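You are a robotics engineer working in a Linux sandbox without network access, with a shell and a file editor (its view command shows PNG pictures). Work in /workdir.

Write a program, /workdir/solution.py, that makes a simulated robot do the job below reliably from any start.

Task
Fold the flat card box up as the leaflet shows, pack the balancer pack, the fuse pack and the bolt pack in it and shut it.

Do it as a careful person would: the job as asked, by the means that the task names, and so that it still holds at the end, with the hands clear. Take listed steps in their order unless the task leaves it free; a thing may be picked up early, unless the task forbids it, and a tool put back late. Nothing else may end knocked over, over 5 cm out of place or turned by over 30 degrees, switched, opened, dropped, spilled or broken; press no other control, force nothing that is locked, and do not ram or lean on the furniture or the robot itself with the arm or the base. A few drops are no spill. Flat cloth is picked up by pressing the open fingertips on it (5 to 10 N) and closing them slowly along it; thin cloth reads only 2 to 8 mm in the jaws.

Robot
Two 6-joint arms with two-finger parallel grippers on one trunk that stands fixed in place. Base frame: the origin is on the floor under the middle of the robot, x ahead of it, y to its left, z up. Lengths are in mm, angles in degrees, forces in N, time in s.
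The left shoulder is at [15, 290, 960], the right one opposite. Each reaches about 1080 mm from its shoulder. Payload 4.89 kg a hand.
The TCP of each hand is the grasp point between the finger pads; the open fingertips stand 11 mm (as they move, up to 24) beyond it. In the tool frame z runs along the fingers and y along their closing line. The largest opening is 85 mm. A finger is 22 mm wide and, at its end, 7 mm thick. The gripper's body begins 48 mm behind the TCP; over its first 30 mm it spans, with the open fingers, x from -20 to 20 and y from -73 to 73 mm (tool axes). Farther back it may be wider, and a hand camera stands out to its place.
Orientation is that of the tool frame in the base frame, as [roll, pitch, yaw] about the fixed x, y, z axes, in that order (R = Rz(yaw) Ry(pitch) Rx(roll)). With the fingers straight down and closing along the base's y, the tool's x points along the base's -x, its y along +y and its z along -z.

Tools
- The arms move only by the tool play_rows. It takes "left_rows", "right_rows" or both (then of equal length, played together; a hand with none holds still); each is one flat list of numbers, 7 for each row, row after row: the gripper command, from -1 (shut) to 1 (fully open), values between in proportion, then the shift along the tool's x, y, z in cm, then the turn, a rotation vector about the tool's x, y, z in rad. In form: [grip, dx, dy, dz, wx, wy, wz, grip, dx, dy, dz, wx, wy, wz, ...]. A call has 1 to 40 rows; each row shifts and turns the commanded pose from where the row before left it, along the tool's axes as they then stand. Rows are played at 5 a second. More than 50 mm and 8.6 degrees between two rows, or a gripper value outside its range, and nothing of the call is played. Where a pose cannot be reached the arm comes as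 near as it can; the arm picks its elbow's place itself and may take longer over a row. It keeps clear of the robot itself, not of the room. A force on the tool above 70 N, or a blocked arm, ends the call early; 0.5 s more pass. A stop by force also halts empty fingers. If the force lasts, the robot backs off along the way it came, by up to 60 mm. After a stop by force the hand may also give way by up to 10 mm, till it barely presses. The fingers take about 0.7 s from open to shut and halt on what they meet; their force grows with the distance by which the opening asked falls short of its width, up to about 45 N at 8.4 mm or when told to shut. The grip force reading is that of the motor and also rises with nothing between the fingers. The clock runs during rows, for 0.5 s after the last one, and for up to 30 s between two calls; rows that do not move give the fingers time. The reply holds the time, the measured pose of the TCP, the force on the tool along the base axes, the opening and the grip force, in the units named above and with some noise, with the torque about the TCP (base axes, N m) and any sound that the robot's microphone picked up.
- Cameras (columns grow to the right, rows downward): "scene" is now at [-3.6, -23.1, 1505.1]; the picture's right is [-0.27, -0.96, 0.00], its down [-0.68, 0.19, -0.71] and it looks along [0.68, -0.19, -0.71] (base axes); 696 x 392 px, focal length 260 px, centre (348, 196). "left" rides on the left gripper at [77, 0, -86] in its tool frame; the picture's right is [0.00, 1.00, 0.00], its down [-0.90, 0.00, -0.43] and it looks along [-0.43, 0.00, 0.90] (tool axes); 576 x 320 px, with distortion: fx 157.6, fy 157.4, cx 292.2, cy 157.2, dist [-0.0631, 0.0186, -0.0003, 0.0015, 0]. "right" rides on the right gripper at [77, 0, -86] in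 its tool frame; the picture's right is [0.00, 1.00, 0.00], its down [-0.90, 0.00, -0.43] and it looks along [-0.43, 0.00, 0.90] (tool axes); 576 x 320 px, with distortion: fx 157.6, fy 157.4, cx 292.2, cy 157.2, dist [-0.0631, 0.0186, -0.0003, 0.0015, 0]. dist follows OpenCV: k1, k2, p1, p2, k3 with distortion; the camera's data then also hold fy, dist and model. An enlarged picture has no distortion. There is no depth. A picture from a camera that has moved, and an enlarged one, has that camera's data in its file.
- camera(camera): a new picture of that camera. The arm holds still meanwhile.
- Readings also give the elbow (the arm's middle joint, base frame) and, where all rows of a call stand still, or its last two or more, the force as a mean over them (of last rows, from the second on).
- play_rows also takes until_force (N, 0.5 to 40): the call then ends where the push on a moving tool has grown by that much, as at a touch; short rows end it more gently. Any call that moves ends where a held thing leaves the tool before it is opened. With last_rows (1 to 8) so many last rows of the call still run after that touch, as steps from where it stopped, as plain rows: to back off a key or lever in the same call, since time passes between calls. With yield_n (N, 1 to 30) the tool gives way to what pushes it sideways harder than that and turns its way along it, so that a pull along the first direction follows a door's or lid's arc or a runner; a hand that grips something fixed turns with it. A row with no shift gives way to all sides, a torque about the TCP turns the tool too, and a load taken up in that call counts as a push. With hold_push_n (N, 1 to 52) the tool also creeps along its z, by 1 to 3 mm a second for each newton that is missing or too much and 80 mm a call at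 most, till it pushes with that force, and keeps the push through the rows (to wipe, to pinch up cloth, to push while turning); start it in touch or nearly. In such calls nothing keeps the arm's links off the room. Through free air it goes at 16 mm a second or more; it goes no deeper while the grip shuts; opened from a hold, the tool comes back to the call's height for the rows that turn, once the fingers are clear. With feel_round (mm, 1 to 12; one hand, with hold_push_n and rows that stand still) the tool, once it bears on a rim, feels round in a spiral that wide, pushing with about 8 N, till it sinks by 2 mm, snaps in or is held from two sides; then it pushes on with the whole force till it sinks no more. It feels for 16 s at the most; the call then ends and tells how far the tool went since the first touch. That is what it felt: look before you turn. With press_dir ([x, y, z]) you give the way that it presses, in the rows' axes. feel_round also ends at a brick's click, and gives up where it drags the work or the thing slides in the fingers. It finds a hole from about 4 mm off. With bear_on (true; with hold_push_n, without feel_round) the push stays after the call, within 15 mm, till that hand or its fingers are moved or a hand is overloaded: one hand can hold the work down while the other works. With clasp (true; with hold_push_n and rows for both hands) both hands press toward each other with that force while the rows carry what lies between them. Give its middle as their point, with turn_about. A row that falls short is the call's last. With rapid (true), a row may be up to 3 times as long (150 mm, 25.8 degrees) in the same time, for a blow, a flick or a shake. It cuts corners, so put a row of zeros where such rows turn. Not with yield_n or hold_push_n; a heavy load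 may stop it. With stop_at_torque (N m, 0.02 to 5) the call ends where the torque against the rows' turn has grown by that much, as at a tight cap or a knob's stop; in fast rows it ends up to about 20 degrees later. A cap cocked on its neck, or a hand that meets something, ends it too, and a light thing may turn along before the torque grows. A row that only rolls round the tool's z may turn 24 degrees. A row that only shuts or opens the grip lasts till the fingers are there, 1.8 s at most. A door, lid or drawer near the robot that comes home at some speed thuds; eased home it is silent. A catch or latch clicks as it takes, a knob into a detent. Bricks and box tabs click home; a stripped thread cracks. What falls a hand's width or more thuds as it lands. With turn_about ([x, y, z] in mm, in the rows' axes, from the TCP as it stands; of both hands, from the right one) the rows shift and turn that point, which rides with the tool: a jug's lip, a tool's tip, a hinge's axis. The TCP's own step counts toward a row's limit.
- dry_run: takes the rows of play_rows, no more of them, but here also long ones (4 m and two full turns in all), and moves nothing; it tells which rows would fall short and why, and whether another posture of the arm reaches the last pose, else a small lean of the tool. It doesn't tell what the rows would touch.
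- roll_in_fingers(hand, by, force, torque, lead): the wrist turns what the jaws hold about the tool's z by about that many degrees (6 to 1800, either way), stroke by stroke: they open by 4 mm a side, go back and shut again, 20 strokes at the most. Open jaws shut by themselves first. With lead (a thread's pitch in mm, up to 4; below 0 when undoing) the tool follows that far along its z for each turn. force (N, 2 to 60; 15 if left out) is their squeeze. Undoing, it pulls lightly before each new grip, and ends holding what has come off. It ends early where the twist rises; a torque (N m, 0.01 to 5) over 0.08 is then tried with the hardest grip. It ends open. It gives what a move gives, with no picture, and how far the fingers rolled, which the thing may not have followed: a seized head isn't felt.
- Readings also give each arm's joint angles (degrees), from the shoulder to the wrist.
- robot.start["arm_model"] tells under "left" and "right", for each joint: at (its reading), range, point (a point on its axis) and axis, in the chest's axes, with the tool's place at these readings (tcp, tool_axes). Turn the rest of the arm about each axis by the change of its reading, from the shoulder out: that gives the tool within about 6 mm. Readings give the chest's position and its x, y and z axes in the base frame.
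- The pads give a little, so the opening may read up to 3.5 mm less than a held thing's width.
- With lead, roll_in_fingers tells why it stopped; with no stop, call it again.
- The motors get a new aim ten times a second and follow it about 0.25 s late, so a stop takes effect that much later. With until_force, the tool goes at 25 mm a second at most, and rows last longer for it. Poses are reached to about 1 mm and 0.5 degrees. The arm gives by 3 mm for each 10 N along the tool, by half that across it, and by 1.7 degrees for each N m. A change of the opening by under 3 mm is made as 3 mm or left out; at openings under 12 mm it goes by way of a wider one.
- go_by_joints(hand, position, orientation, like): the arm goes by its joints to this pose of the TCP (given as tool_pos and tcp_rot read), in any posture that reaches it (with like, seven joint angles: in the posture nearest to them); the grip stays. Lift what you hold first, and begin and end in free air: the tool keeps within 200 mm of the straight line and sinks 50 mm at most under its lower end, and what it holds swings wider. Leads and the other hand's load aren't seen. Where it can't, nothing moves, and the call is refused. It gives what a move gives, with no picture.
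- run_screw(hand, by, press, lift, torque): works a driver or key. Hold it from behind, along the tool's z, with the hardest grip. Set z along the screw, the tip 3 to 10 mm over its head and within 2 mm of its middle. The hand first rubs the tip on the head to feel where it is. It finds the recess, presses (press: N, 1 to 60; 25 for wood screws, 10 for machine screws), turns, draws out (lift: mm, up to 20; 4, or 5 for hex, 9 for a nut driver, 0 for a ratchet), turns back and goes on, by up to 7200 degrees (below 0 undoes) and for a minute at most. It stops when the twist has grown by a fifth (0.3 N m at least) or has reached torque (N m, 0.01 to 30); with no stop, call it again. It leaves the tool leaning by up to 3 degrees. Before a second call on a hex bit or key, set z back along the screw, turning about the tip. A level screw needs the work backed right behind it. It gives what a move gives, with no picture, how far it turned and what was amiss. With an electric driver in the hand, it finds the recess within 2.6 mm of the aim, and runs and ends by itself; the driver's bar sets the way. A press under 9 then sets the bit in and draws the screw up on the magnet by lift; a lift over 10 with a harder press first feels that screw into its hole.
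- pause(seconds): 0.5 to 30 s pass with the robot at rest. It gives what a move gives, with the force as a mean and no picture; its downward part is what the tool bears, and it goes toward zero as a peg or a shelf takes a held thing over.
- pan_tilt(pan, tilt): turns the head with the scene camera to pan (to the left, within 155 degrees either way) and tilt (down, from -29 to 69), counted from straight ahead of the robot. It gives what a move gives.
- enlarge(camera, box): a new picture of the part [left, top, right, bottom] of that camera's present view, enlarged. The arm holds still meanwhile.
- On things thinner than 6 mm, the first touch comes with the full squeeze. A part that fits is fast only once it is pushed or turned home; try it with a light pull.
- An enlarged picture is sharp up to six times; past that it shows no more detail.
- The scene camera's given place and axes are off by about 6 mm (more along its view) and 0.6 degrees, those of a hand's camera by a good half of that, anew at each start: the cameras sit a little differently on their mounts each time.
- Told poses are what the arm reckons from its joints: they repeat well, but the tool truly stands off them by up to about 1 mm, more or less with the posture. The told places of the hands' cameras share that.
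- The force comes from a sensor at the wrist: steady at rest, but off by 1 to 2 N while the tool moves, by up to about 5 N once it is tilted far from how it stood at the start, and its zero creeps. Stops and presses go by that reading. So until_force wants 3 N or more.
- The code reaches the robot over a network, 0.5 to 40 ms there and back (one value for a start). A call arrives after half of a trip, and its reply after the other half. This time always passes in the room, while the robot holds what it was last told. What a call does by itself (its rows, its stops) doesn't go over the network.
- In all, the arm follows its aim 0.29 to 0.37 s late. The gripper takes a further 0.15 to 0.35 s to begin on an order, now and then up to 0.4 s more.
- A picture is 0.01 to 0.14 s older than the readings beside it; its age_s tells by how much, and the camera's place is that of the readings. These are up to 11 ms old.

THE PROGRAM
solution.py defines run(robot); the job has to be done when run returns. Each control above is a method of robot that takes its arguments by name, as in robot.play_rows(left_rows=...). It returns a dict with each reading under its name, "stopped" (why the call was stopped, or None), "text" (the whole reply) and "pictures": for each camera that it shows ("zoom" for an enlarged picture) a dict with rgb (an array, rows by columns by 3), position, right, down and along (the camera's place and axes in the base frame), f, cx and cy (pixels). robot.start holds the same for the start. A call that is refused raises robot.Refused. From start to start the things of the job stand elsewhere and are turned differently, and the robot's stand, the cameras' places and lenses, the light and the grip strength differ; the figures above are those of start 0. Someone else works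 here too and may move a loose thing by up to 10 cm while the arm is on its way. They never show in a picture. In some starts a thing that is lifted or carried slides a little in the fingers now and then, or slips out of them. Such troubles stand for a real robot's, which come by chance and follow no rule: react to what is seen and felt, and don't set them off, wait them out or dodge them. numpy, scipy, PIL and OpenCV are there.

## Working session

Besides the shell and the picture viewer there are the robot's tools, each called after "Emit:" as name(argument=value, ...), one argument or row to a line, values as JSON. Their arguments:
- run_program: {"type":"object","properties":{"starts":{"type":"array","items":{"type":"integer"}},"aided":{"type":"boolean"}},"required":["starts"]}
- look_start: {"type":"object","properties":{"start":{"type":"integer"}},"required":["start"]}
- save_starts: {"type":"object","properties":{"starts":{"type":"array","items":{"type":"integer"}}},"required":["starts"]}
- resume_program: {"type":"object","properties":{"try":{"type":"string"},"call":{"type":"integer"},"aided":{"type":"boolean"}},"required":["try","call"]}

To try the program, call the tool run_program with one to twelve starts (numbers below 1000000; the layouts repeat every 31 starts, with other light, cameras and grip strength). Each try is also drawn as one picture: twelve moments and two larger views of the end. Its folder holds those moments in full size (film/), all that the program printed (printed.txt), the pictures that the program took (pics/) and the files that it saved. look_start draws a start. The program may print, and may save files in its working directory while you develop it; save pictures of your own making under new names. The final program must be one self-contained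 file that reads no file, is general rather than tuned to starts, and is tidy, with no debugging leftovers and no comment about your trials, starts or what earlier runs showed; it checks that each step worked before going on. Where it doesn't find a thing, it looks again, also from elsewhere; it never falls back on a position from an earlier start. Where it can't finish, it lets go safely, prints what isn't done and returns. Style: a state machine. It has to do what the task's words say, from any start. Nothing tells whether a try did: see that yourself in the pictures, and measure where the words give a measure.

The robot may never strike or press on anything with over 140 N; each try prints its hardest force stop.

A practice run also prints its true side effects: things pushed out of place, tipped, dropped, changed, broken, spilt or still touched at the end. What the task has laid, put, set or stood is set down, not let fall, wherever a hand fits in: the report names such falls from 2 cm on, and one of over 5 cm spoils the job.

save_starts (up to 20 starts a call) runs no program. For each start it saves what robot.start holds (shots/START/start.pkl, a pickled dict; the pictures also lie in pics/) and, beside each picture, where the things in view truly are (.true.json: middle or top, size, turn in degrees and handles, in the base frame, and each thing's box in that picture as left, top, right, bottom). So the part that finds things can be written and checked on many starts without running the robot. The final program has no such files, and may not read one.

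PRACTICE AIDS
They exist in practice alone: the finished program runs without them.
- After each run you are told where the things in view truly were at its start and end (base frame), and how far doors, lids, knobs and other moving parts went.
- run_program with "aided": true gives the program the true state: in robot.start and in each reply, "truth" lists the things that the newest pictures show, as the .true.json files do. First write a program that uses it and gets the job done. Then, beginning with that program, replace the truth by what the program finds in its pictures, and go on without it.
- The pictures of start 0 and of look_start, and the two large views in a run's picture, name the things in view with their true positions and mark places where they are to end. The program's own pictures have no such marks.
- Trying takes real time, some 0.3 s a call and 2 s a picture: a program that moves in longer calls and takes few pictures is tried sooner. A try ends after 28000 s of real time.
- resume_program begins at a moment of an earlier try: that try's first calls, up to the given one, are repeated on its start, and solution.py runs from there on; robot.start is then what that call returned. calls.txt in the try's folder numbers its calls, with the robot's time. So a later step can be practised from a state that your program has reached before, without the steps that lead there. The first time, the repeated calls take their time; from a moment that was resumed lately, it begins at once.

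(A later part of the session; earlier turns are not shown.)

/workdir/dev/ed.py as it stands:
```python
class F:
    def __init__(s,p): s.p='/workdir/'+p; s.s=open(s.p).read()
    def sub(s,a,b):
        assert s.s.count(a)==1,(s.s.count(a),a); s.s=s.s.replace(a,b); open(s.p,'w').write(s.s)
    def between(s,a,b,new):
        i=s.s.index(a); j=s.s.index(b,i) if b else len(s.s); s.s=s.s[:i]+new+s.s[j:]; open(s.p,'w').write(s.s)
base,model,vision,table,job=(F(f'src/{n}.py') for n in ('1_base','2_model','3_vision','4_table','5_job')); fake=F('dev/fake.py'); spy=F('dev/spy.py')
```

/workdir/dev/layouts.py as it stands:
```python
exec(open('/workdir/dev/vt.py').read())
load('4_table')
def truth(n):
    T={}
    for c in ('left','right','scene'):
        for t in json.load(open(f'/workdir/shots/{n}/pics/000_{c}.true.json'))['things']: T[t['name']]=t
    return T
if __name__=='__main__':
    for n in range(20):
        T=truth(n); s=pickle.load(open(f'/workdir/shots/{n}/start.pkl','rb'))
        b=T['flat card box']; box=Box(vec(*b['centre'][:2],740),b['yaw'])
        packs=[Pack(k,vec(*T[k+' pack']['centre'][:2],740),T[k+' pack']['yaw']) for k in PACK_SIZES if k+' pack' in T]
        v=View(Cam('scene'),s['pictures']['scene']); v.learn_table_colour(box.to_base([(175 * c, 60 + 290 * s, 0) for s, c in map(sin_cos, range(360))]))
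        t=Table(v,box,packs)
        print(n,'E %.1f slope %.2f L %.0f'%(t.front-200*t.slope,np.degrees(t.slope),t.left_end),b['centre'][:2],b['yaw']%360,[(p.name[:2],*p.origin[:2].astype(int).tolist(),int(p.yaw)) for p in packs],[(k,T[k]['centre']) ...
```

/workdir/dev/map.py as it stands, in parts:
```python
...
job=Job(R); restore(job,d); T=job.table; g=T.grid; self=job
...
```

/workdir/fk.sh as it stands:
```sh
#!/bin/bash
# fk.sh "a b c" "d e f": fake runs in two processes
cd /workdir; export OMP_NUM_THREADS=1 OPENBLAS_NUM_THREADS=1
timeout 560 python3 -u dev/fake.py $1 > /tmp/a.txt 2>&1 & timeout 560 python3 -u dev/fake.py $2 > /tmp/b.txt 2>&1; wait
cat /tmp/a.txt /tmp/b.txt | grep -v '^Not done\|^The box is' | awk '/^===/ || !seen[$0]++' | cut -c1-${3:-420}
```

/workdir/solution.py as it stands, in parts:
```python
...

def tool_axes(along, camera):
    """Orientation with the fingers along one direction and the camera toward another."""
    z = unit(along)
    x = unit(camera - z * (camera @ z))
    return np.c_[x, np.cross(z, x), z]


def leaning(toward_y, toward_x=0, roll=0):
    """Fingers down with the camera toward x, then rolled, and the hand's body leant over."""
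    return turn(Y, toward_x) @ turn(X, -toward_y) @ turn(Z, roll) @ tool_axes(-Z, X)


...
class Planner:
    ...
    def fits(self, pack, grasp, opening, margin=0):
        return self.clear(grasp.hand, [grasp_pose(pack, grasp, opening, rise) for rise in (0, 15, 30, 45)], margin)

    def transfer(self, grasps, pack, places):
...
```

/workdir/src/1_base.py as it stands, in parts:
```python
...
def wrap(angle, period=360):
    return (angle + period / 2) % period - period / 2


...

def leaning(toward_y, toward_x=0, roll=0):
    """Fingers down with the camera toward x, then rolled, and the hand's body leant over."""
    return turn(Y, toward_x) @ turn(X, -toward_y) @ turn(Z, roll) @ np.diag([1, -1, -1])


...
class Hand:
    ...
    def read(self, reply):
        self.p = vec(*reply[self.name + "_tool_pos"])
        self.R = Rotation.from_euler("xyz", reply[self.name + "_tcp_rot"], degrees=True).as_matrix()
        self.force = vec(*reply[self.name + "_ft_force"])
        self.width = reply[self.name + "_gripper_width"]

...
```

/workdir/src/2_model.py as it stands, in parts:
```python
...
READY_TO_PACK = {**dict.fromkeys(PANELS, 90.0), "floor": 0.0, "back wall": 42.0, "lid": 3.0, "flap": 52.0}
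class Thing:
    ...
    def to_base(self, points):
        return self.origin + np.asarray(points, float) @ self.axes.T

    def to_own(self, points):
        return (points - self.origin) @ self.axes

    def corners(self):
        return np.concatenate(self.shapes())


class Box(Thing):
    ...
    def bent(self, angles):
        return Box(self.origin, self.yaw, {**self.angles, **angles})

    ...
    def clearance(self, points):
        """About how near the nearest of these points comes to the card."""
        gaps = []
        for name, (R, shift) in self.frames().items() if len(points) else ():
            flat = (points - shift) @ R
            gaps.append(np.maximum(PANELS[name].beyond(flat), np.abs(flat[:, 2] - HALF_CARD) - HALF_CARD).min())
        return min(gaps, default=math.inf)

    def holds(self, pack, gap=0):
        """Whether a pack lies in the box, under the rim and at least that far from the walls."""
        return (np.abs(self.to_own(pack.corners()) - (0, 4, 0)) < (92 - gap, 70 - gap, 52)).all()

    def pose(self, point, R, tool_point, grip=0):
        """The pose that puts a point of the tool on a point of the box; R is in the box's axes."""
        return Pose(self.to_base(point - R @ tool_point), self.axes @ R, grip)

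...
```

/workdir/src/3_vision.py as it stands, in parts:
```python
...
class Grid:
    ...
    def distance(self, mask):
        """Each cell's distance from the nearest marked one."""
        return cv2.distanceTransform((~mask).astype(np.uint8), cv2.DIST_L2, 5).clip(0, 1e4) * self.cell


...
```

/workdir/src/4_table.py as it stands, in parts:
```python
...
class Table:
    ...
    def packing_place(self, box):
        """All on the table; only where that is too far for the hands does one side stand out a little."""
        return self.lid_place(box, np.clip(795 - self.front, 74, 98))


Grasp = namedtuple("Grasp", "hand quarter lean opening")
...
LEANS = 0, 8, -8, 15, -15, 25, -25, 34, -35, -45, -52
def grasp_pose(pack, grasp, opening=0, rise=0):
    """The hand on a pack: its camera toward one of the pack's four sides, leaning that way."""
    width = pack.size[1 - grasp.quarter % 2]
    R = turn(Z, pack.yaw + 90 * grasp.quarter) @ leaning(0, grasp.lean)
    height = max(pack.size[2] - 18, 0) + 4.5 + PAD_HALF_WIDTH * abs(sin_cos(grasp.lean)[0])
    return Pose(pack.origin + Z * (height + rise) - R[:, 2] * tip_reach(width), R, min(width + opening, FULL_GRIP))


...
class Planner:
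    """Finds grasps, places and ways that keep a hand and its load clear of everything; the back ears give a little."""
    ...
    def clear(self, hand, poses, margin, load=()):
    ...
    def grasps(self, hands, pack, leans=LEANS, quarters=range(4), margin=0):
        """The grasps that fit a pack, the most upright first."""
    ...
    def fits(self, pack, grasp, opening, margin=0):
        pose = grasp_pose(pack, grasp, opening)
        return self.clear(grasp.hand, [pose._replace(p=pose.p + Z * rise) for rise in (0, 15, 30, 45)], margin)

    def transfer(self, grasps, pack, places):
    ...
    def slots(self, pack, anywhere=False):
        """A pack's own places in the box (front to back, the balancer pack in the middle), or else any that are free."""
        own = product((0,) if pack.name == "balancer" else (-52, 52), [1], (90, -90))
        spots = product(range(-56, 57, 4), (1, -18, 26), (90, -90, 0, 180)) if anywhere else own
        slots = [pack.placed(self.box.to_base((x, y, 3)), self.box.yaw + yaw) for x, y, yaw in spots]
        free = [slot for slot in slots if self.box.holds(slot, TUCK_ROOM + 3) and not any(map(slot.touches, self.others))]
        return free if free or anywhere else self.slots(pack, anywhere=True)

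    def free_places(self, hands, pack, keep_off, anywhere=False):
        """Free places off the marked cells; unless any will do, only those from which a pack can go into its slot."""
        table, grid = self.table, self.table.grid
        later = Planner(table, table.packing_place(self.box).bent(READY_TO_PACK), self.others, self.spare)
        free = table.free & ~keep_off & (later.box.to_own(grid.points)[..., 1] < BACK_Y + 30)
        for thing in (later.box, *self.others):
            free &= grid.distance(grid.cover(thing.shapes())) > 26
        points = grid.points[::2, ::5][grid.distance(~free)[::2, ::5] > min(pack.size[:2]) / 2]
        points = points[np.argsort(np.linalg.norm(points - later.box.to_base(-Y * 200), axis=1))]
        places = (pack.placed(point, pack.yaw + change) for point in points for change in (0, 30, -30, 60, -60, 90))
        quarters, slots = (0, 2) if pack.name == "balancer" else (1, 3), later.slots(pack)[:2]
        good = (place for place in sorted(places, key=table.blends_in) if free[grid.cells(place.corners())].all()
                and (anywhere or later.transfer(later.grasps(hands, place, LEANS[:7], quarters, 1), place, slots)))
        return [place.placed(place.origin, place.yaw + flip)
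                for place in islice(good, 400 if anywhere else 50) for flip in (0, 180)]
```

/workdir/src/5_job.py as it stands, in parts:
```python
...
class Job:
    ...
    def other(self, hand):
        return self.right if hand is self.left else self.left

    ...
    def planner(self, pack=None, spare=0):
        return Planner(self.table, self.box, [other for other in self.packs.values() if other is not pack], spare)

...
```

```bash
cd /workdir && cat > /tmp/e.py <<'EOF'
exec(open('/workdir/dev/ed.py').read())
table.sub('''        return self.clear(grasp.hand, [grasp_pose(pack, grasp, opening, rise) for rise in (0, 15, 30, 45)], margin)
''','''        pose = grasp_pose(pack, grasp, opening)
        return self.clear(grasp.hand, [pose._replace(p=pose.p + Z * rise) for rise in (0, 15, 30, 45)], margin)
''')
base.between('def tool_axes','def leaning','')
base.sub('@ tool_axes(-Z, X)','@ np.diag([1, -1, -1])')
EOF
grep -c "tool_axes" src/*.py | tr '\n' ' '; python3 /tmp/e.py; cat >> dev/map.py <<'EOF'
p=job.packs['balancer']; pl=job.planner(p,3)
print([(*q.origin[:2].round().tolist(),round(wrap(q.yaw))) for q in pl.free_places(H,p,gap<10)[::2]][:12])
A=pl.free_places(H,p,gap<10,True); print([(*q.origin[:2].round().tolist(),round(wrap(q.yaw))) for q in A[::2]][:8])
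later=Planner(T,T.packing_place(job.box).bent(READY_TO_PACK),[],3)
print([(h.name,k,l) for h in H for k in (0,2) for l in LEANS if later.fits(later.slots(p)[0],Grasp(h,k,l,9),6,-2)])
for q in A[:12:2]: print([(x.hand.name[0],x[1],x[2]) for x in later.grasps(H,q,LEANS[:7],(0,2),1)])
EOF
OMP_NUM_THREADS=1 python3 dev/map.py 073_start713008 0 | cut -c1-260
```

```text
src/1_base.py:2 src/2_model.py:0 src/3_vision.py:0 src/4_table.py:0 src/5_job.py:0 719.5362947306003 -7.68219444937381 [ 775.5 -220.7  740.7] [ 795.  -110.6  740.7]
balancer [903. -94. 740.] gap -40.0 [('r', 1, 0, 24), ('r', 2, 0, 24), ('r', 0, 0, 24), ('r', 3, 0, 24), ('r', 1, 8, 24), ('r', 2, 8, 24)] 0
fuse [ 803. -168.  740.] gap -16.0 [('r', 2, 0, 24), ('r', 1, 0, 24), ('r', 3, 0, 24), ('r', 2, 8, 24), ('r', 1, 8, 24), ('r', 3, 8, 24)] 0
bolt [799. -70. 740.] gap -28.8 [('l', 0, 0, 24), ('l', 1, 0, 24), ('l', 3, 0, 24), ('r', 0, 0, 24), ('r', 1, 0, 24), ('r', 3, 0, 24)] 100
[]
[(790.0, 72.0, 112), (774.0, 92.0, 82), (774.0, 92.0, 112), (782.0, 72.0, 112), (774.0, 72.0, 82), (774.0, 72.0, 112), (774.0, 72.0, 22), (766.0, 92.0, 82)]
[('left', 0, 0), ('left', 0, -8), ('left', 0, -15), ('left', 0, -25), ('left', 0, -35), ('left', 2, 0), ('left', 2, 8), ('left', 2, 15), ('left', 2, 25), ('left', 2, 34), ('right', 0, 0), ('right', 0, 8), ('right', 0, -8), ('right', 0, 15), ('right', 0, -15), 
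[]
[]
[('l', 0, 25), ('l', 2, -25)]
[]
[('l', 2, 8), ('r', 2, 8), ('l', 0, -8), ('r', 0, -8), ('l', 2, 15), ('r', 2, 15), ('l', 0, -15), ('r', 0, -15), ('l', 2, 25), ('r', 2, 25), ('l', 0, -25), ('r', 0, -25)]
[('l', 0, 8), ('r', 0, 8), ('l', 2, -8), ('r', 2, -8), ('l', 0, 25), ('r', 0, 25), ('l', 2, -25), ('r', 2, -25)]
```

```bash
cd /workdir && cat > /tmp/e.py <<'EOF'
exec(open('/workdir/dev/ed.py').read())
table.sub('''        later = Planner(table, table.packing_place(self.box).bent(READY_TO_PACK), self.others, self.spare)
''','''        box = table.packing_place(self.box).bent(READY_TO_PACK)
        staying = [other for other in self.others if self.box.holds(other) or box.clearance(other.corners()) > 5]
        later = Planner(table, box, staying, self.spare)
''')
table.sub('(later.box.to_own(grid.points)','(box.to_own(grid.points)')
table.sub('(later.box, *self.others)','(box, *self.others)')
table.sub('later.box.to_base(-Y * 200)','box.to_base(-Y * 200)')
table.sub('grid.points[::2, ::5][grid.distance(~free)[::2, ::5]','grid.points[::3, ::5][grid.distance(~free)[::3, ::5]')
table.sub('400 if anywhere else 50','400 if anywhere else 40')
EOF
python3 /tmp/e.py; export OMP_NUM_THREADS=1 WHY=1; (timeout 570 python3 dev/mc.py 16 073_start713008 > /tmp/a.txt 2>&1 & timeout 570 python3 dev/mc.py 16 073_start713008 > /tmp/b.txt 2>&1; wait); cat /tmp/a.txt /tmp/b.txt | grep -v "^ \|^[a-z]* \[" | cut -c1-330 | head -12
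```

```text
start713008 E718 ba:r0>770,92 fu:r8>770,192 bo:r25>998,-88 bo:r-25>938,-168 | ba:l8>795,-112 fu:l0>743,-112 bo:r8>847,-112 | most 8 drags 0 103s 
start713008 E719 ba:r0>770,92 fu:r8>770,192 bo:r25>998,-88 bo:r-25>938,-168 | ba:l8>795,-112 fu:l0>743,-112 bo:r8>847,-112 | most 9 drags 2 98s 
```

```bash
cd /workdir && ls && cat build.sh fks.sh && wc -l src/*.py && nproc
```

```text
__pycache__
build.sh
dev
final_v1.py
fk.sh
fks.sh
lg.sh
mont.py
ortho.py
pics
pr.sh
res.py
runs
shots
sm.sh
solution.py
src
start0
v
#!/bin/bash
# build.sh [extra dev files...]
cd /workdir; cat src/1_base.py src/2_model.py src/3_vision.py src/4_table.py src/5_job.py "$@" > solution.py; python3 -m py_compile solution.py && wc -l solution.py
#!/bin/bash
cd /workdir; ./fk.sh "$1" "$2" 200 >/dev/null; cat /tmp/a.txt /tmp/b.txt | grep "^===\|cpu\|^Could\|Error" | uniq | paste -sd' ' | sed 's/=== start/\n/g;s/  */ /g' | cut -c1-190
cat /tmp/a.txt /tmp/b.txt | grep "^   [a-z_/]* : \|NOWAY" | grep -v "box [0-4]$\|edge [0-5]$\|wall [0-6]$\|too near 4[34]\|stretch 81[01]$" | sort | uniq | cut -c1-140
  274 src/1_base.py
  155 src/2_model.py
  348 src/3_vision.py
  193 src/4_table.py
  845 src/5_job.py
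 1815 total
2
```

```bash
cd /workdir && cat fk.sh && cat src/4_table.py
```

```text
#!/bin/bash
# fk.sh "a b c" "d e f": fake runs in two processes
cd /workdir; export OMP_NUM_THREADS=1 OPENBLAS_NUM_THREADS=1
timeout 560 python3 -u dev/fake.py $1 > /tmp/a.txt 2>&1 & timeout 560 python3 -u dev/fake.py $2 > /tmp/b.txt 2>&1; wait
cat /tmp/a.txt /tmp/b.txt | grep -v '^Not done\|^The box is' | awk '/^===/ || !seen[$0]++' | cut -c1-${3:-420}


# ---------------------------------------------------------------- the table and the ways over it

def without_specks(mask, size=3):
    return cv2.morphologyEx(mask.astype(np.uint8), cv2.MORPH_OPEN, np.ones((size, size), np.uint8)) > 0


def table_top(view, grid, box):
    """The cells where the top of the table that the box lies on shows."""
    rgb = view.colours(view.project(grid.points))
    top, by_box = view.kinds(rgb)["table"], grid.distance(grid.cover(box.shapes(), view.position)) < 25
    if (top & by_box).sum() < 30:
        raise Trouble("the table is not to be seen")
    top = without_specks(top & (rgb[..., 2] > 0.6 * np.median(rgb[top & by_box, 2])))
    labels = cv2.connectedComponents((top | by_box).astype(np.uint8))[1]
    return top & (labels == labels[grid.cells(box.origin)])


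class Table:
    """The table's front edge and left end, the free top (with the next table's front) and what else stands about."""

    def __init__(self, view, box, packs):
        self.z = box.origin[2]
        self.grid = grid = Grid(box.origin[:2] - vec(500, 700), box.origin[:2] + vec(500, 800), self.z, 4)
        top, white = table_top(view, grid, box), view.kinds(view.colours(view.project(grid.points)))["white"]
        shapes = [shape for thing in (box, *packs) for shape in thing.shapes()]
        covered = grid.distance(grid.cover(shapes, view.position)) < 14
        x, y = grid.points[..., 0], grid.points[..., 1]

        columns = np.flatnonzero(top.sum(0) > 20)
        rows = top.argmax(0)[columns]
        bare = ~covered[rows, columns]
        self.slope, self.front = siegelslopes(x[rows, columns][bare] - 2, y[rows, columns][bare])
        self.left_end = np.median(np.where(top, y, -1e4).max(1)[top.sum(1) > 20])

        depth = x - self.front - self.slope * y
        beside = y > self.left_end - 6
        other = without_specks(~(top | covered | beside & white) & (depth > 15), 5)
        self.heights = other * np.where(beside, 50.0, np.minimum(20 + 3 * grid.cell * other.cumsum(0), 320))
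        self.free = (grid.distance(other) > 22) & (depth > 12) & (~beside | (depth < 112))

    def blends_in(self, pack):
        """Whether this is the white pack, and on the white table."""
        return pack.name == "bolt" and pack.corners()[:, 1].max() > self.left_end - 4

    def place(self, box, depth, y):
        """The box square to the front edge, with the middle of its floor so far behind it."""
        return box.placed(vec(self.front + self.slope * y + depth, y, self.z), 180 - math.degrees(self.slope))

    def within_reach(self):
        """How far to the right the left hand gets along the edge while it stays upright."""
        return 420 - math.sqrt(max(900 ** 2 - self.front ** 2, 0))

    def folding_place(self, box):
        return self.place(box, 56, np.clip(self.within_reach() - 50, self.left_end - 370, self.left_end - 213))

    def lid_place(self, box, depth=54):
        return self.place(box, depth, np.clip(self.within_reach() + 10, self.left_end - 260, self.left_end - 100))

    def packing_place(self, box):
        """All on the table; only where that is too far for the hands does one side stand out a little."""
        return self.lid_place(box, np.clip(795 - self.front, 74, 98))


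Grasp = namedtuple("Grasp", "hand quarter lean opening")
Stroke = namedtuple("Stroke", "hand point R shift")
SQUEEZE = 4
HOVER = 35
TUCK_ROOM = 12               # what the wings and the flap need along the walls
LEANS = 0, 8, -8, 15, -15, 25, -25, 34, -35, -45, -52


def grasp_pose(pack, grasp, opening=0, rise=0):
    """The hand on a pack: its camera toward one of the pack's four sides, leaning that way."""
    width = pack.size[1 - grasp.quarter % 2]
    R = turn(Z, pack.yaw + 90 * grasp.quarter) @ leaning(0, grasp.lean)
    height = max(pack.size[2] - 18, 0) + 4.5 + PAD_HALF_WIDTH * abs(sin_cos(grasp.lean)[0])
    return Pose(pack.origin + Z * (height + rise) - R[:, 2] * tip_reach(width), R, min(width + opening, FULL_GRIP))


def stroke_pose(pack, stroke, rise=0):
    """The closed fingertips on a point of a pack's top."""
    return Pose(pack.to_base(stroke.point) + Z * rise - stroke.R @ lowest_tip(stroke.R), stroke.R, 0)


class Planner:
    """Finds grasps, places and ways that keep a hand and its load clear of everything; the back ears give a little."""

    def __init__(self, table, box, others, spare):
        self.table, self.others, self.spare = table, list(others), spare
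        self.box = box.bent({name: min(angle, 87) for name, angle in box.angles.items() if "back ear" in name})
        self.box_low, self.box_high = box.corners().min(0) - 20, box.corners().max(0) + 20
        heights = table.heights.copy()
        for pack in self.others:
            heights[table.grid.cover(pack.shapes())] = pack.origin[2] + pack.size[2] - table.z
        self.heights = cv2.dilate(heights, np.ones((3, 3), np.uint8))

    def clear(self, hand, poses, margin, load=()):
        if not all(hand.reaches(pose, self.spare) for pose in poses):
            return False
        body = np.array([*hand_points(poses[-1].grip), *load])
        points = np.concatenate([part for pose in poses for part in (pose.p + body @ pose.R.T, *hand.limbs(pose))])
        above = points[:, 2] - self.table.z - self.heights[self.table.grid.cells(points)]
        by_box = points[((points > self.box_low) & (points < self.box_high)).all(1)]
        return above.min() > margin + self.spare and self.box.clearance(by_box) > margin + self.spare

    def way(self, hand, start, goal, pack=None):
        """The lowest clear way between two poses, with the pack that is held at the start; or None."""
        load = (pack.corners() - start.p) @ start.R if pack else ()
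        nearer = [pose.p + unit(hand.shoulder - pose.p) * 120 + Z * 40 for pose in (start, goal)]
        over_box = [self.box.to_base(point) for point in ((-190, 0, 120), (0, -40, 150), (0, -40, 260))]
        detours = [[], *[[point] for point in nearer + over_box], [nearer[0], over_box[2]], [over_box[2], nearer[1]]]
        for detour in detours:
            for height in (60, 105, 150):
                ends = [pose._replace(p=vec(*pose.p[:2], max(pose.p[2], self.table.z + height))) for pose in (start, goal)]
                corners = np.array([ends[0].p, *detour, ends[1].p])
                gone = np.r_[0, np.linalg.norm(np.diff(corners, axis=0), axis=1).cumsum()]
                count = max(math.ceil(gone[-1] / 20), steps_between(start, goal, 20, 8))
                line = np.transpose([np.interp(np.linspace(0, gone[-1], count + 1)[1:], gone, axis) for axis in corners.T])
                poses = [pose._replace(p=p) for pose, p in zip(hand.sweep(*ends, count), line)]
                if self.clear(hand, poses, 9, load):
                    return [ends[0], *poses]
        return None

    def grasps(self, hands, pack, leans=LEANS, quarters=range(4), margin=0):
        """The grasps that fit a pack, the most upright first."""
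        for lean in leans:
            for hand in hands:
                for quarter in sorted(quarters, key=lambda k: abs(wrap(pack.yaw + 90 * k - 180))):
                    for opening in (24, 9):
                        grasp = Grasp(hand, quarter, lean, opening)
                        if self.fits(pack, grasp, opening, margin):
                            yield grasp
                            break

    def fits(self, pack, grasp, opening, margin=0):
        pose = grasp_pose(pack, grasp, opening)
        return self.clear(grasp.hand, [pose._replace(p=pose.p + Z * rise) for rise in (0, 15, 30, 45)], margin)

    def transfer(self, grasps, pack, places):
        """One of the grasps and one of the places that the pack can be carried to with it; or None."""
        for grasp in grasps:
            for place in islice((place for place in places if self.fits(place, grasp, 6, 1 - self.spare)), 4):
                if self.way(grasp.hand, grasp_pose(pack, grasp), grasp_pose(place, grasp), pack):
                    return grasp, place
        return None

    def stroke(self, hands, pack):
        """A way for a fingertip on a pack's top to draw it along the table to where it can be grasped; or None."""
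        length, width, height = pack.size
        points = [vec(x * (length / 2 - 11), y * (width / 2 - 10), height) for x, y in product((0, -1, 1), repeat=2)]
        for distance, angle in product((100, 50), (0, -30, 30, -60, 60, -90, 90, -130, 130)):
            shift = turn(Z, angle) @ X * -distance
            track = [pack.placed(pack.origin + shift * part, pack.yaw) for part in np.linspace(0.15, 1, 7)]
            tops = np.concatenate([place.corners()[1::2] for place in track])
            if (self.heights[self.table.grid.cells(tops)].any() or self.box.clearance(tops - Z * (height - 4)) < 5
                    or not self.table.free[self.table.grid.cells(track[-1].corners())].all()
                    or not any(self.grasps(hands, track[-1], LEANS[:9], margin=3))):
                continue
            for point, lean, hand, roll in product(points, (0, 20, 35, 45, 54), hands, (90, -90)):
                radial = pack.origin - hand.shoulder
                upright = leaning(0, 0, math.degrees(math.atan2(radial[1], radial[0])) + roll)
                stroke = Stroke(hand, point, turn(np.cross(radial, Z), lean) @ upright, shift)
                if self.clear(hand, [stroke_pose(place, stroke) for place in (pack, *track)], 0):
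                    return stroke
        return None

    def slots(self, pack, anywhere=False):
        """A pack's own places in the box (front to back, the balancer pack in the middle), or else any that are free."""
        own = product((0,) if pack.name == "balancer" else (-52, 52), [1], (90, -90))
        spots = product(range(-56, 57, 4), (1, -18, 26), (90, -90, 0, 180)) if anywhere else own
        slots = [pack.placed(self.box.to_base((x, y, 3)), self.box.yaw + yaw) for x, y, yaw in spots]
        free = [slot for slot in slots if self.box.holds(slot, TUCK_ROOM + 3) and not any(map(slot.touches, self.others))]
        return free if free or anywhere else self.slots(pack, anywhere=True)

    def free_places(self, hands, pack, keep_off, anywhere=False):
        """Free places off the marked cells; unless any will do, only those from which a pack can go into its slot."""
        table, grid = self.table, self.table.grid
        box = table.packing_place(self.box).bent(READY_TO_PACK)
        staying = [other for other in self.others if self.box.holds(other) or box.clearance(other.corners()) > 5]
        later = Planner(table, box, staying, self.spare)
        free = table.free & ~keep_off & (box.to_own(grid.points)[..., 1] < BACK_Y + 30)
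        for thing in (box, *self.others):
            free &= grid.distance(grid.cover(thing.shapes())) > 26
        points = grid.points[::3, ::5][grid.distance(~free)[::3, ::5] > min(pack.size[:2]) / 2]
        points = points[np.argsort(np.linalg.norm(points - box.to_base(-Y * 200), axis=1))]
        places = (pack.placed(point, pack.yaw + change) for point in points for change in (0, 30, -30, 60, -60, 90))
        quarters, slots = (0, 2) if pack.name == "balancer" else (1, 3), later.slots(pack)[:2]
        good = (place for place in sorted(places, key=table.blends_in) if free[grid.cells(place.corners())].all()
                and (anywhere or later.transfer(later.grasps(hands, place, LEANS[:7], quarters, 1), place, slots)))
        return [place.placed(place.origin, place.yaw + flip)
                for place in islice(good, 400 if anywhere else 40) for flip in (0, 180)]
```

```bash
cd /workdir && time OMP_NUM_THREADS=1 ./fks.sh "0 1 2 3 4 5 6 7 8 9 10 11 12 13 14 15" "16 17 18 19 20 21 22 23 24 25 26 27 28 29 30 713008"
```

```text
 0 (560, 100) 642 s, cpu 18 s; ba:l8 fu:r8 bo:l0 
 1 (660, 50) 696 s, cpu 21 s; fu:r0 ba:r25 ba:r0 fu:l0 bo:r0 
 2 (560, 100) 676 s, cpu 21 s; ba:l0 fu:l0 bo:r0 bo:l0 
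 3 (660, 0) 707 s, cpu 22 s; fu:r0 bo:r0 ba:r34 ba:r0 fu:l8 bo:r0 
 4 (610, 100) 684 s, cpu 21 s; fu:l0 ba:r25 ba:l0 fu:l0 bo:r0 
 5 (660, 100) 688 s, cpu 23 s; ba:r8 fu:l0 ba:r0 fu:l0 bo:l15 
 6 (660, 50) 708 s, cpu 24 s; ba:l0 bo:l0 fu:r15 ba:r0 fu:l8 bo:r0 
 7 (560, 100) 642 s, cpu 20 s; ba:l0 fu:l0 bo:l0 
 8 (710, 0) 749 s, cpu 29 s; ba:r0 fu:r0 bo:r15 bo:r15 ba:r0 fu:l0 bo:r8 
 9 (610, 100) Could not pack the three packs: the packs do not come to lie in the box Could not pack the three packs: 1296 s, cpu 147 s; ba:l34 fu:r25 ba:l0 fu:l0 bo:r0 bo:r0 bo:r0 bo:r0 bo:
 10 (660, 100) 689 s, cpu 28 s; ba:l25 bo:r15 ba:l0 fu:l0 bo:l15 
 11 (660, 50) 712 s, cpu 24 s; fu:l0 bo:l0 ba:r25 ba:r0 fu:l0 bo:r0 
 12 (610, 50) Could not check that the box lies free and in its place: the bolt pack is not to be seen 281 s, cpu 102 s; ba:r15 bo:r8 bo:r8 
 13 (660, 0) Could not lay the flat box along the table's edge: the bolt pack is not to be seen 
 16 (610, 100) 672 s, cpu 19 s; ba:r25 ba:l0 fu:l0 bo:r0 
 17 (610, 50) 671 s, cpu 21 s; bo:r34 ba:l0 fu:r0 bo:l0 
 18 (610, 100) 674 s, cpu 21 s; ba:r25 ba:l0 fu:l0 bo:r0 
 19 (660, 100) Could not pack the three packs: the packs do not come to lie in the box Could not pack the three packs: AssertionError 1230 s, cpu 321 s; fu:l0 bo:r25 ba:l0 fu:l0 bo:r0 bo:r0 
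   lay_out/clear_way/draw_out/approach/go : right leaflet 28
   lay_out/clear_way/draw_out/leave : right leaflet 10
   lay_out/clear_way/draw_out/leave/find_again/stand_clear/go : right leaflet 10
   pack/stow/carry/pick_up : left shirt 2
real	9m20.048s
user	15m37.127s
sys	0m2.100s
```

```bash
cd /workdir && cat dev/fake.py
```

```text
# kinematic stand-in: python3 dev/fake.py START...   (reach, hand-hand, hand-table, wall checks; crude renderer; scripted physics)
exec(open('/workdir/dev/layouts.py').read().split("if __name__")[0]); load('5_job')
from scipy.spatial import cKDTree
import re,inspect,traceback,os; os.makedirs('/tmp/f%s'%sys.argv[1],exist_ok=True); os.chdir('/tmp/f%s'%sys.argv[1]); exec(open('/workdir/dev/spy.py').read())
EL={0:(560,100),1:(660,50),2:(560,100),3:(660,0),4:(610,100),5:(660,100),6:(660,50),7:(560,100),8:(710,0),9:(610,100),10:(660,100),11:(660,50),12:(610,50),13:(660,0),14:(560,50),15:(610,0),16:(610,100),17:(610,50),18:(610,100),19:(660,100)}
def joint_of(h,p,R):
    wrist=p-242*R[:,2]-h.shoulder; swing=math.atan2(wrist[1],wrist[0])+h.side*math.asin(134/max(134,math.hypot(*wrist[:2]))); s,c=math.sin(swing),math.cos(swing)
    return wrist-100*unit((-R[2,2]*c,-R[2,2]*s,R[0,2]*c+R[1,2]*s))+h.shoulder
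class Refused(Exception): pass
class Fake:
    Refused=Refused
    def __init__(s,n):
        T=truth(n); s.start=pickle.load(open(f'/workdir/shots/{n}/start.pkl','rb')); s.E,s.L=EL[n]; s.lx,s.ly={14:(938,-282),16:(1002,-200),0:(950,-170),9:(975,-175),12:(998,-200),1:(1058,-245),2:(925,-190),10:(1058,-131),19:(1045,-120),18:(1060,-200)}.get(n,(s.E+385,s.L-280))
        b=T['flat card box']; s.box=Box(vec(*b['centre'][:2],740),b['yaw']%360)
        s.packs={k:Pack(k,vec(*T[k+' pack']['centre'][:2],740),T[k+' pack']['yaw']) for k in PACK_SIZES}
        s.h={k:[Hand(k,s.start).p,Hand(k,s.start).R,85.,np.zeros(3),None] for k in('left','right')}
        s.mount={k:{q:s.h[k][1].T@(vec(*s.start['pictures'][k][q])-s.h[k][0]*(q=='position')) for q in('position','right','down','along')} for k in s.h}
        s.t=0; s.notes={}; s.calls=0; s.pics=0; s.trace=[]
    def where(s): return '/'.join(f.function for f in inspect.stack(0)[::-1] if f.function in vars(Job) and f.function!='run')
    def note(s,k,v,w):
        if (w,k) not in s.notes or abs(v)>abs(s.notes[w,k]): s.notes[w,k]=v
    def reply(s,**k):
        r=dict(stopped=None,text='',pictures={})
        for n,(p,R,w,F,_) in s.h.items():
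            r[n+'_tool_pos']=list(p); r[n+'_tcp_rot']=list(Rotation.from_matrix(R).as_euler('xyz',degrees=True)); r[n+'_ft_force']=list(F); r[n+'_gripper_width']=w; r[n+'_elbow']=[250,(400 if n=='left' else -500),1300]
        return {**r,**k}
    def play_rows(s,left_rows=None,right_rows=None,until_force=None,hold_push_n=None,**k):
        rows={n:np.reshape(r,(-1,7)) for n,r in(('left',left_rows),('right',right_rows)) if r}; N={len(r) for r in rows.values()}
        assert len(N)==1 and 1<=max(N)<=40; s.calls+=1; assert s.calls<500; s.t+=.5; w=s.where()
        for i in range(max(N)):
            s.t+=.2; P={}
            for n,r in rows.items():
                h=s.h[n]; assert np.linalg.norm(r[i,1:4])<=5 and np.degrees(np.linalg.norm(r[i,4:]))<=8.6 and abs(r[i,0])<=1,r[i]
                h[0]=h[0]+h[1]@r[i,1:4]*10; h[1]=h[1]@Rotation.from_rotvec(r[i,4:]).as_matrix(); g=(r[i,0]+1)*42.5; h[3]=Z*(hold_push_n or 0)
                if h[4] and g>h[4][3]: h[4]=None
                for q in s.packs.values():
                    if not h[4] and 'pick_up' in w and np.linalg.norm(q.origin+Z*9-h[0]-h[1][:,2]*20)<20:
                        wd=np.ptp(q.corners()@h[1][:,1])
                        if g<wd: h[4]=(q,h[1].T@(q.origin-h[0]),h[1].T@q.axes,wd)
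                h[2]=h[4][3]-.5 if h[4] else g
                if h[4]: q=h[4][0]; q.origin=h[0]+h[1]@h[4][1]; A=h[1]@h[4][2]; q.yaw=np.degrees(np.arctan2(A[1,0],A[0,0]))
                st,ro=Hand(n,s.start).posture(h[0],h[1])
                if st>811: s.note(n+' stretch',st,w)
                if h[0][2]<800 and n=='right' and h[0][0]<345+4*np.degrees(np.arctan2(h[1][0,2],-h[1][2,2])): s.note('too near',h[0][0],w)
                jz=joint_of(Hand(n,s.start),h[0],h[1])
                if jz[0]>s.E-110 and jz[2]<830: s.note(n+' FOREARM',jz[2],w)
                if abs(ro)>170: s.note(n+' roll',ro,w)
            for n,h in s.h.items():
                P[n]=h[0]+hand_points(h[2])@h[1].T
                if n not in rows: continue
                body=P[n][hand_points(h[2])[:,2]<-30]; over=body[body[:,0]>s.E-2]
                if len(over) and over[:,2].min()<748: s.note(n+' table',748-over[:,2].min(),w)
                if 'lift_edge' in w or 'fold_up/crease' in w:
                    c=np.maximum(s.E-P[n][:,0],P[n][:,2]-740).min()
                    if c<6: s.note(n+' edge',6-c,w)
                c=s.box.clearance(body)
                if c<3: s.note(n+' box',3-c,w)
                Q=P[n]; c=np.maximum(s.lx+(Q[:,2]-740)*.44-Q[:,0],np.maximum(Q[:,1]-s.ly,s.ly-420-Q[:,1])).min()
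                if c<15: s.note(n+' leaflet',15-c,w)
                c=np.maximum(np.maximum(s.L+25-Q[:,1],Q[:,2]-783),abs(Q[:,0]-s.E-230)-100).min()
                if c<5: s.note(n+' shirt',5-c,w)
                Q=np.concatenate([Q,*Hand(n,s.start).limbs(Pose(h[0],h[1],0))])
                for q in s.packs.values():
                    c=(np.abs(q.to_own(Q)-Z*9)-vec(*q.size)/2).max(1).min()
                    if c<8 and 'carry' not in w and 'draw_out' not in w: s.note(n+' '+q.name,8-c,w)
                y=(h[0]-242*h[1][:,2])[1]
                if y<s.L-970+250: s.note(n+' wall',s.L-720-y,w)
            d=cKDTree(P['left']).query(P['right'],distance_upper_bound=30)[0].min()
            if d<20: s.note('hands',20-d,w)
            s.trace.append((w,{n:(h[0],h[1],h[2]) for n,h in s.h.items()},s.box.bent({})))
            if until_force:
                n=list(rows)[0]; h=s.h[n]; low=P[n][P[n][:,2].argmin()]
                if h[4]: low=h[4][0].origin.copy()
                floor=743 if Box(s.box.origin,s.box.yaw).clearance(vec(*low[:2],741.5)[None])<0 else 740
                if low[2]<floor-.8:
                    if h[4]: h[4][0].origin[2]=floor
                    h[0]=h[0]+Z*(floor-.8-low[2]); return s.reply(stopped='touch')
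        return s.reply(heard='click, click' if w.endswith('lock_front') and abs(s.h['left'][2]-10)<.1 else '')
    def shot(s,camera,box=None):
        p=dict(s.start['pictures'][camera]); H,W=p['rgb'].shape[:2]; s.pics+=1
        if camera in s.h: p.update({q:s.h[camera][1]@v+s.h[camera][0]*(q=='position') for q,v in s.mount[camera].items()})
        if box:
            k=min(W/(box[2]-box[0]),H/(box[3]-box[1])); p['f']*=k; p['cx']=(p['cx']-(box[0]+box[2])/2)*k+W/2; p['cy']=(p['cy']-(box[1]+box[3])/2)*k+H/2
        im=np.full((H,W,3),(40,18,8),np.uint8); p['rgb']=im; v=View(Cam(camera),p)
        def poly(P,col,line=False,hull=False):
            P=np.array(P,float); d=(P-v.position)@v.axes[:,2]-15; Q=[]
            for i in range(len(P)):
                j=(i+1)%len(P)
                if d[i]>0: Q.append(P[i])
                if d[i]*d[j]<0: Q.append(P[i]+(P[j]-P[i])*d[i]/(d[i]-d[j]))
            if len(Q)<3: return
            uv=np.rint(v.project(np.array(Q))*16).astype(np.int32)
            if hull: uv=cv2.convexHull(uv)
            cv2.fillPoly(im,[uv],col,cv2.LINE_AA,4)
            if line: cv2.polylines(im,[uv],True,tuple(.7*c for c in col),1,cv2.LINE_AA,4)
        E,L=s.E,s.L; rect=lambda a,b,c,d,z=740:[(a,c,z),(b,c,z),(b,d,z),(a,d,z)]
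        poly(rect(E,E+550,L-870,L),(120,135,148)); poly(rect(E,E+550,L+3,L+900),(190,185,175)); poly(rect(E+130,E+330,L+25,L+200,783)+rect(E+130,E+330,L+25,L+200),(170,60,55),hull=True)
        poly(rect(s.lx,s.lx+150,s.ly-420,s.ly),(70,55,40)); poly([(s.lx,s.ly,740),(s.lx,s.ly-420,740),(s.lx+122,s.ly-420,1010),(s.lx+122,s.ly,1010)],(180,172,165))
        faces=[(S,tuple(vec(160,125,88)*(.75+.25*abs(R[2,2]))),True,False) for S,(R,_) in zip(s.box.shapes(),s.box.frames().values())]
        faces+=[(q.corners(),dict(balancer=(30,70,160),fuse=(200,160,30),bolt=(200,195,185))[q.name],False,True) for q in s.packs.values()]
        for f in sorted(faces,key=lambda f:(f[0][:,2].max()>745,-np.linalg.norm(f[0].mean(0)-v.position))):
            if f[3]: poly(f[0],tuple(.65*c for c in f[1]),False,True); poly(f[0][1::2],*f[1:])
            else: poly(*f)
        return p
    def camera(s,camera): return s.reply(pictures={camera:s.shot(camera)})
    def enlarge(s,camera,box): return s.reply(pictures={'zoom':s.shot(camera,box)})
    def pan_tilt(s,pan,tilt): return s.reply()
def script(job,F):
    def hook(name,after,before=None):
        f=getattr(job,name)
        def g(*a,**k):
            if before: before(*a)
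            r=f(*a,**k); after(*a); return r
        setattr(job,name,g)
    A=lambda **k: F.box.angles.update({n.replace('_',' '):v for n,v in k.items()})
    def slide(goal,was): F.box=F.box.placed(F.box.origin+.96*(goal.origin-was.origin)*vec(1,1,0),F.box.yaw+.9*wrap(goal.yaw-was.yaw))
    pending=[]; hook('slide',lambda *a:0,lambda goal,*a:pending.append((goal,job.box)))
    hook('fold_up',lambda n,*a:F.box.angles.update({n:88 if 'side' in n else 91,**{e:-22 for e in NAMES if PANELS[e].parent==n}}))
    hook('fold_ear',lambda h,n,*a:F.box.angles.update({n:95 if 'back' in n else 84}))
    hook('pry',lambda h,l,*a:A(flap=50) if l.out[1]>.5 else 0)
    hook('lift_edge',lambda h,R,n,o,at,e:F.box.angles.update(at(.58*e)))
    hook('roll_front',lambda:A(front_wall=90,wall_top=90,inner_wall=90,near_side=89,far_side=89,near_front_ear=90,far_front_ear=90))
    def look(expected=None,check=()):
        if pending: slide(*pending.pop())
        if expected and 'back wall' in expected: F.box.angles.update(expected)
    hook('look',lambda *a:0,look)
    hook('tuck_flap',lambda:A(lid=77,flap=90))
if __name__=='__main__':
    for n in map(int,sys.argv[1:]):
        os.makedirs(f'/tmp/f{n}',exist_ok=True); os.chdir(f'/tmp/f{n}'); F=Fake(n); S=Spy(F); job=Job(S); script(job,F); spy_on(job,S); t0=time.time()
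        print('=== start',n,EL[n])
        try: job.run()
        except Exception: traceback.print_exc(-4)
        print('   %d s, cpu %d s;'%(F.t,time.time()-t0),' '.join(l.split()[2][:2]+re.search(r' (l|r)\w+ \(\d, (-?\d+)',l).expand(r':\1\2') for l in open('log.txt') if '  carry' in l and 'FAILED' not in l)[:150]); by={}
        for (w,k),v in F.notes.items(): by.setdefault(w,[]).append('%s %d'%(k,round(v)))
        for w,v in by.items(): print('  ',w,':',', '.join(v))
        pickle.dump([(w,h,(b.origin,b.yaw,b.angles)) for w,h,b in F.trace],open('trace.pkl','wb'))
```

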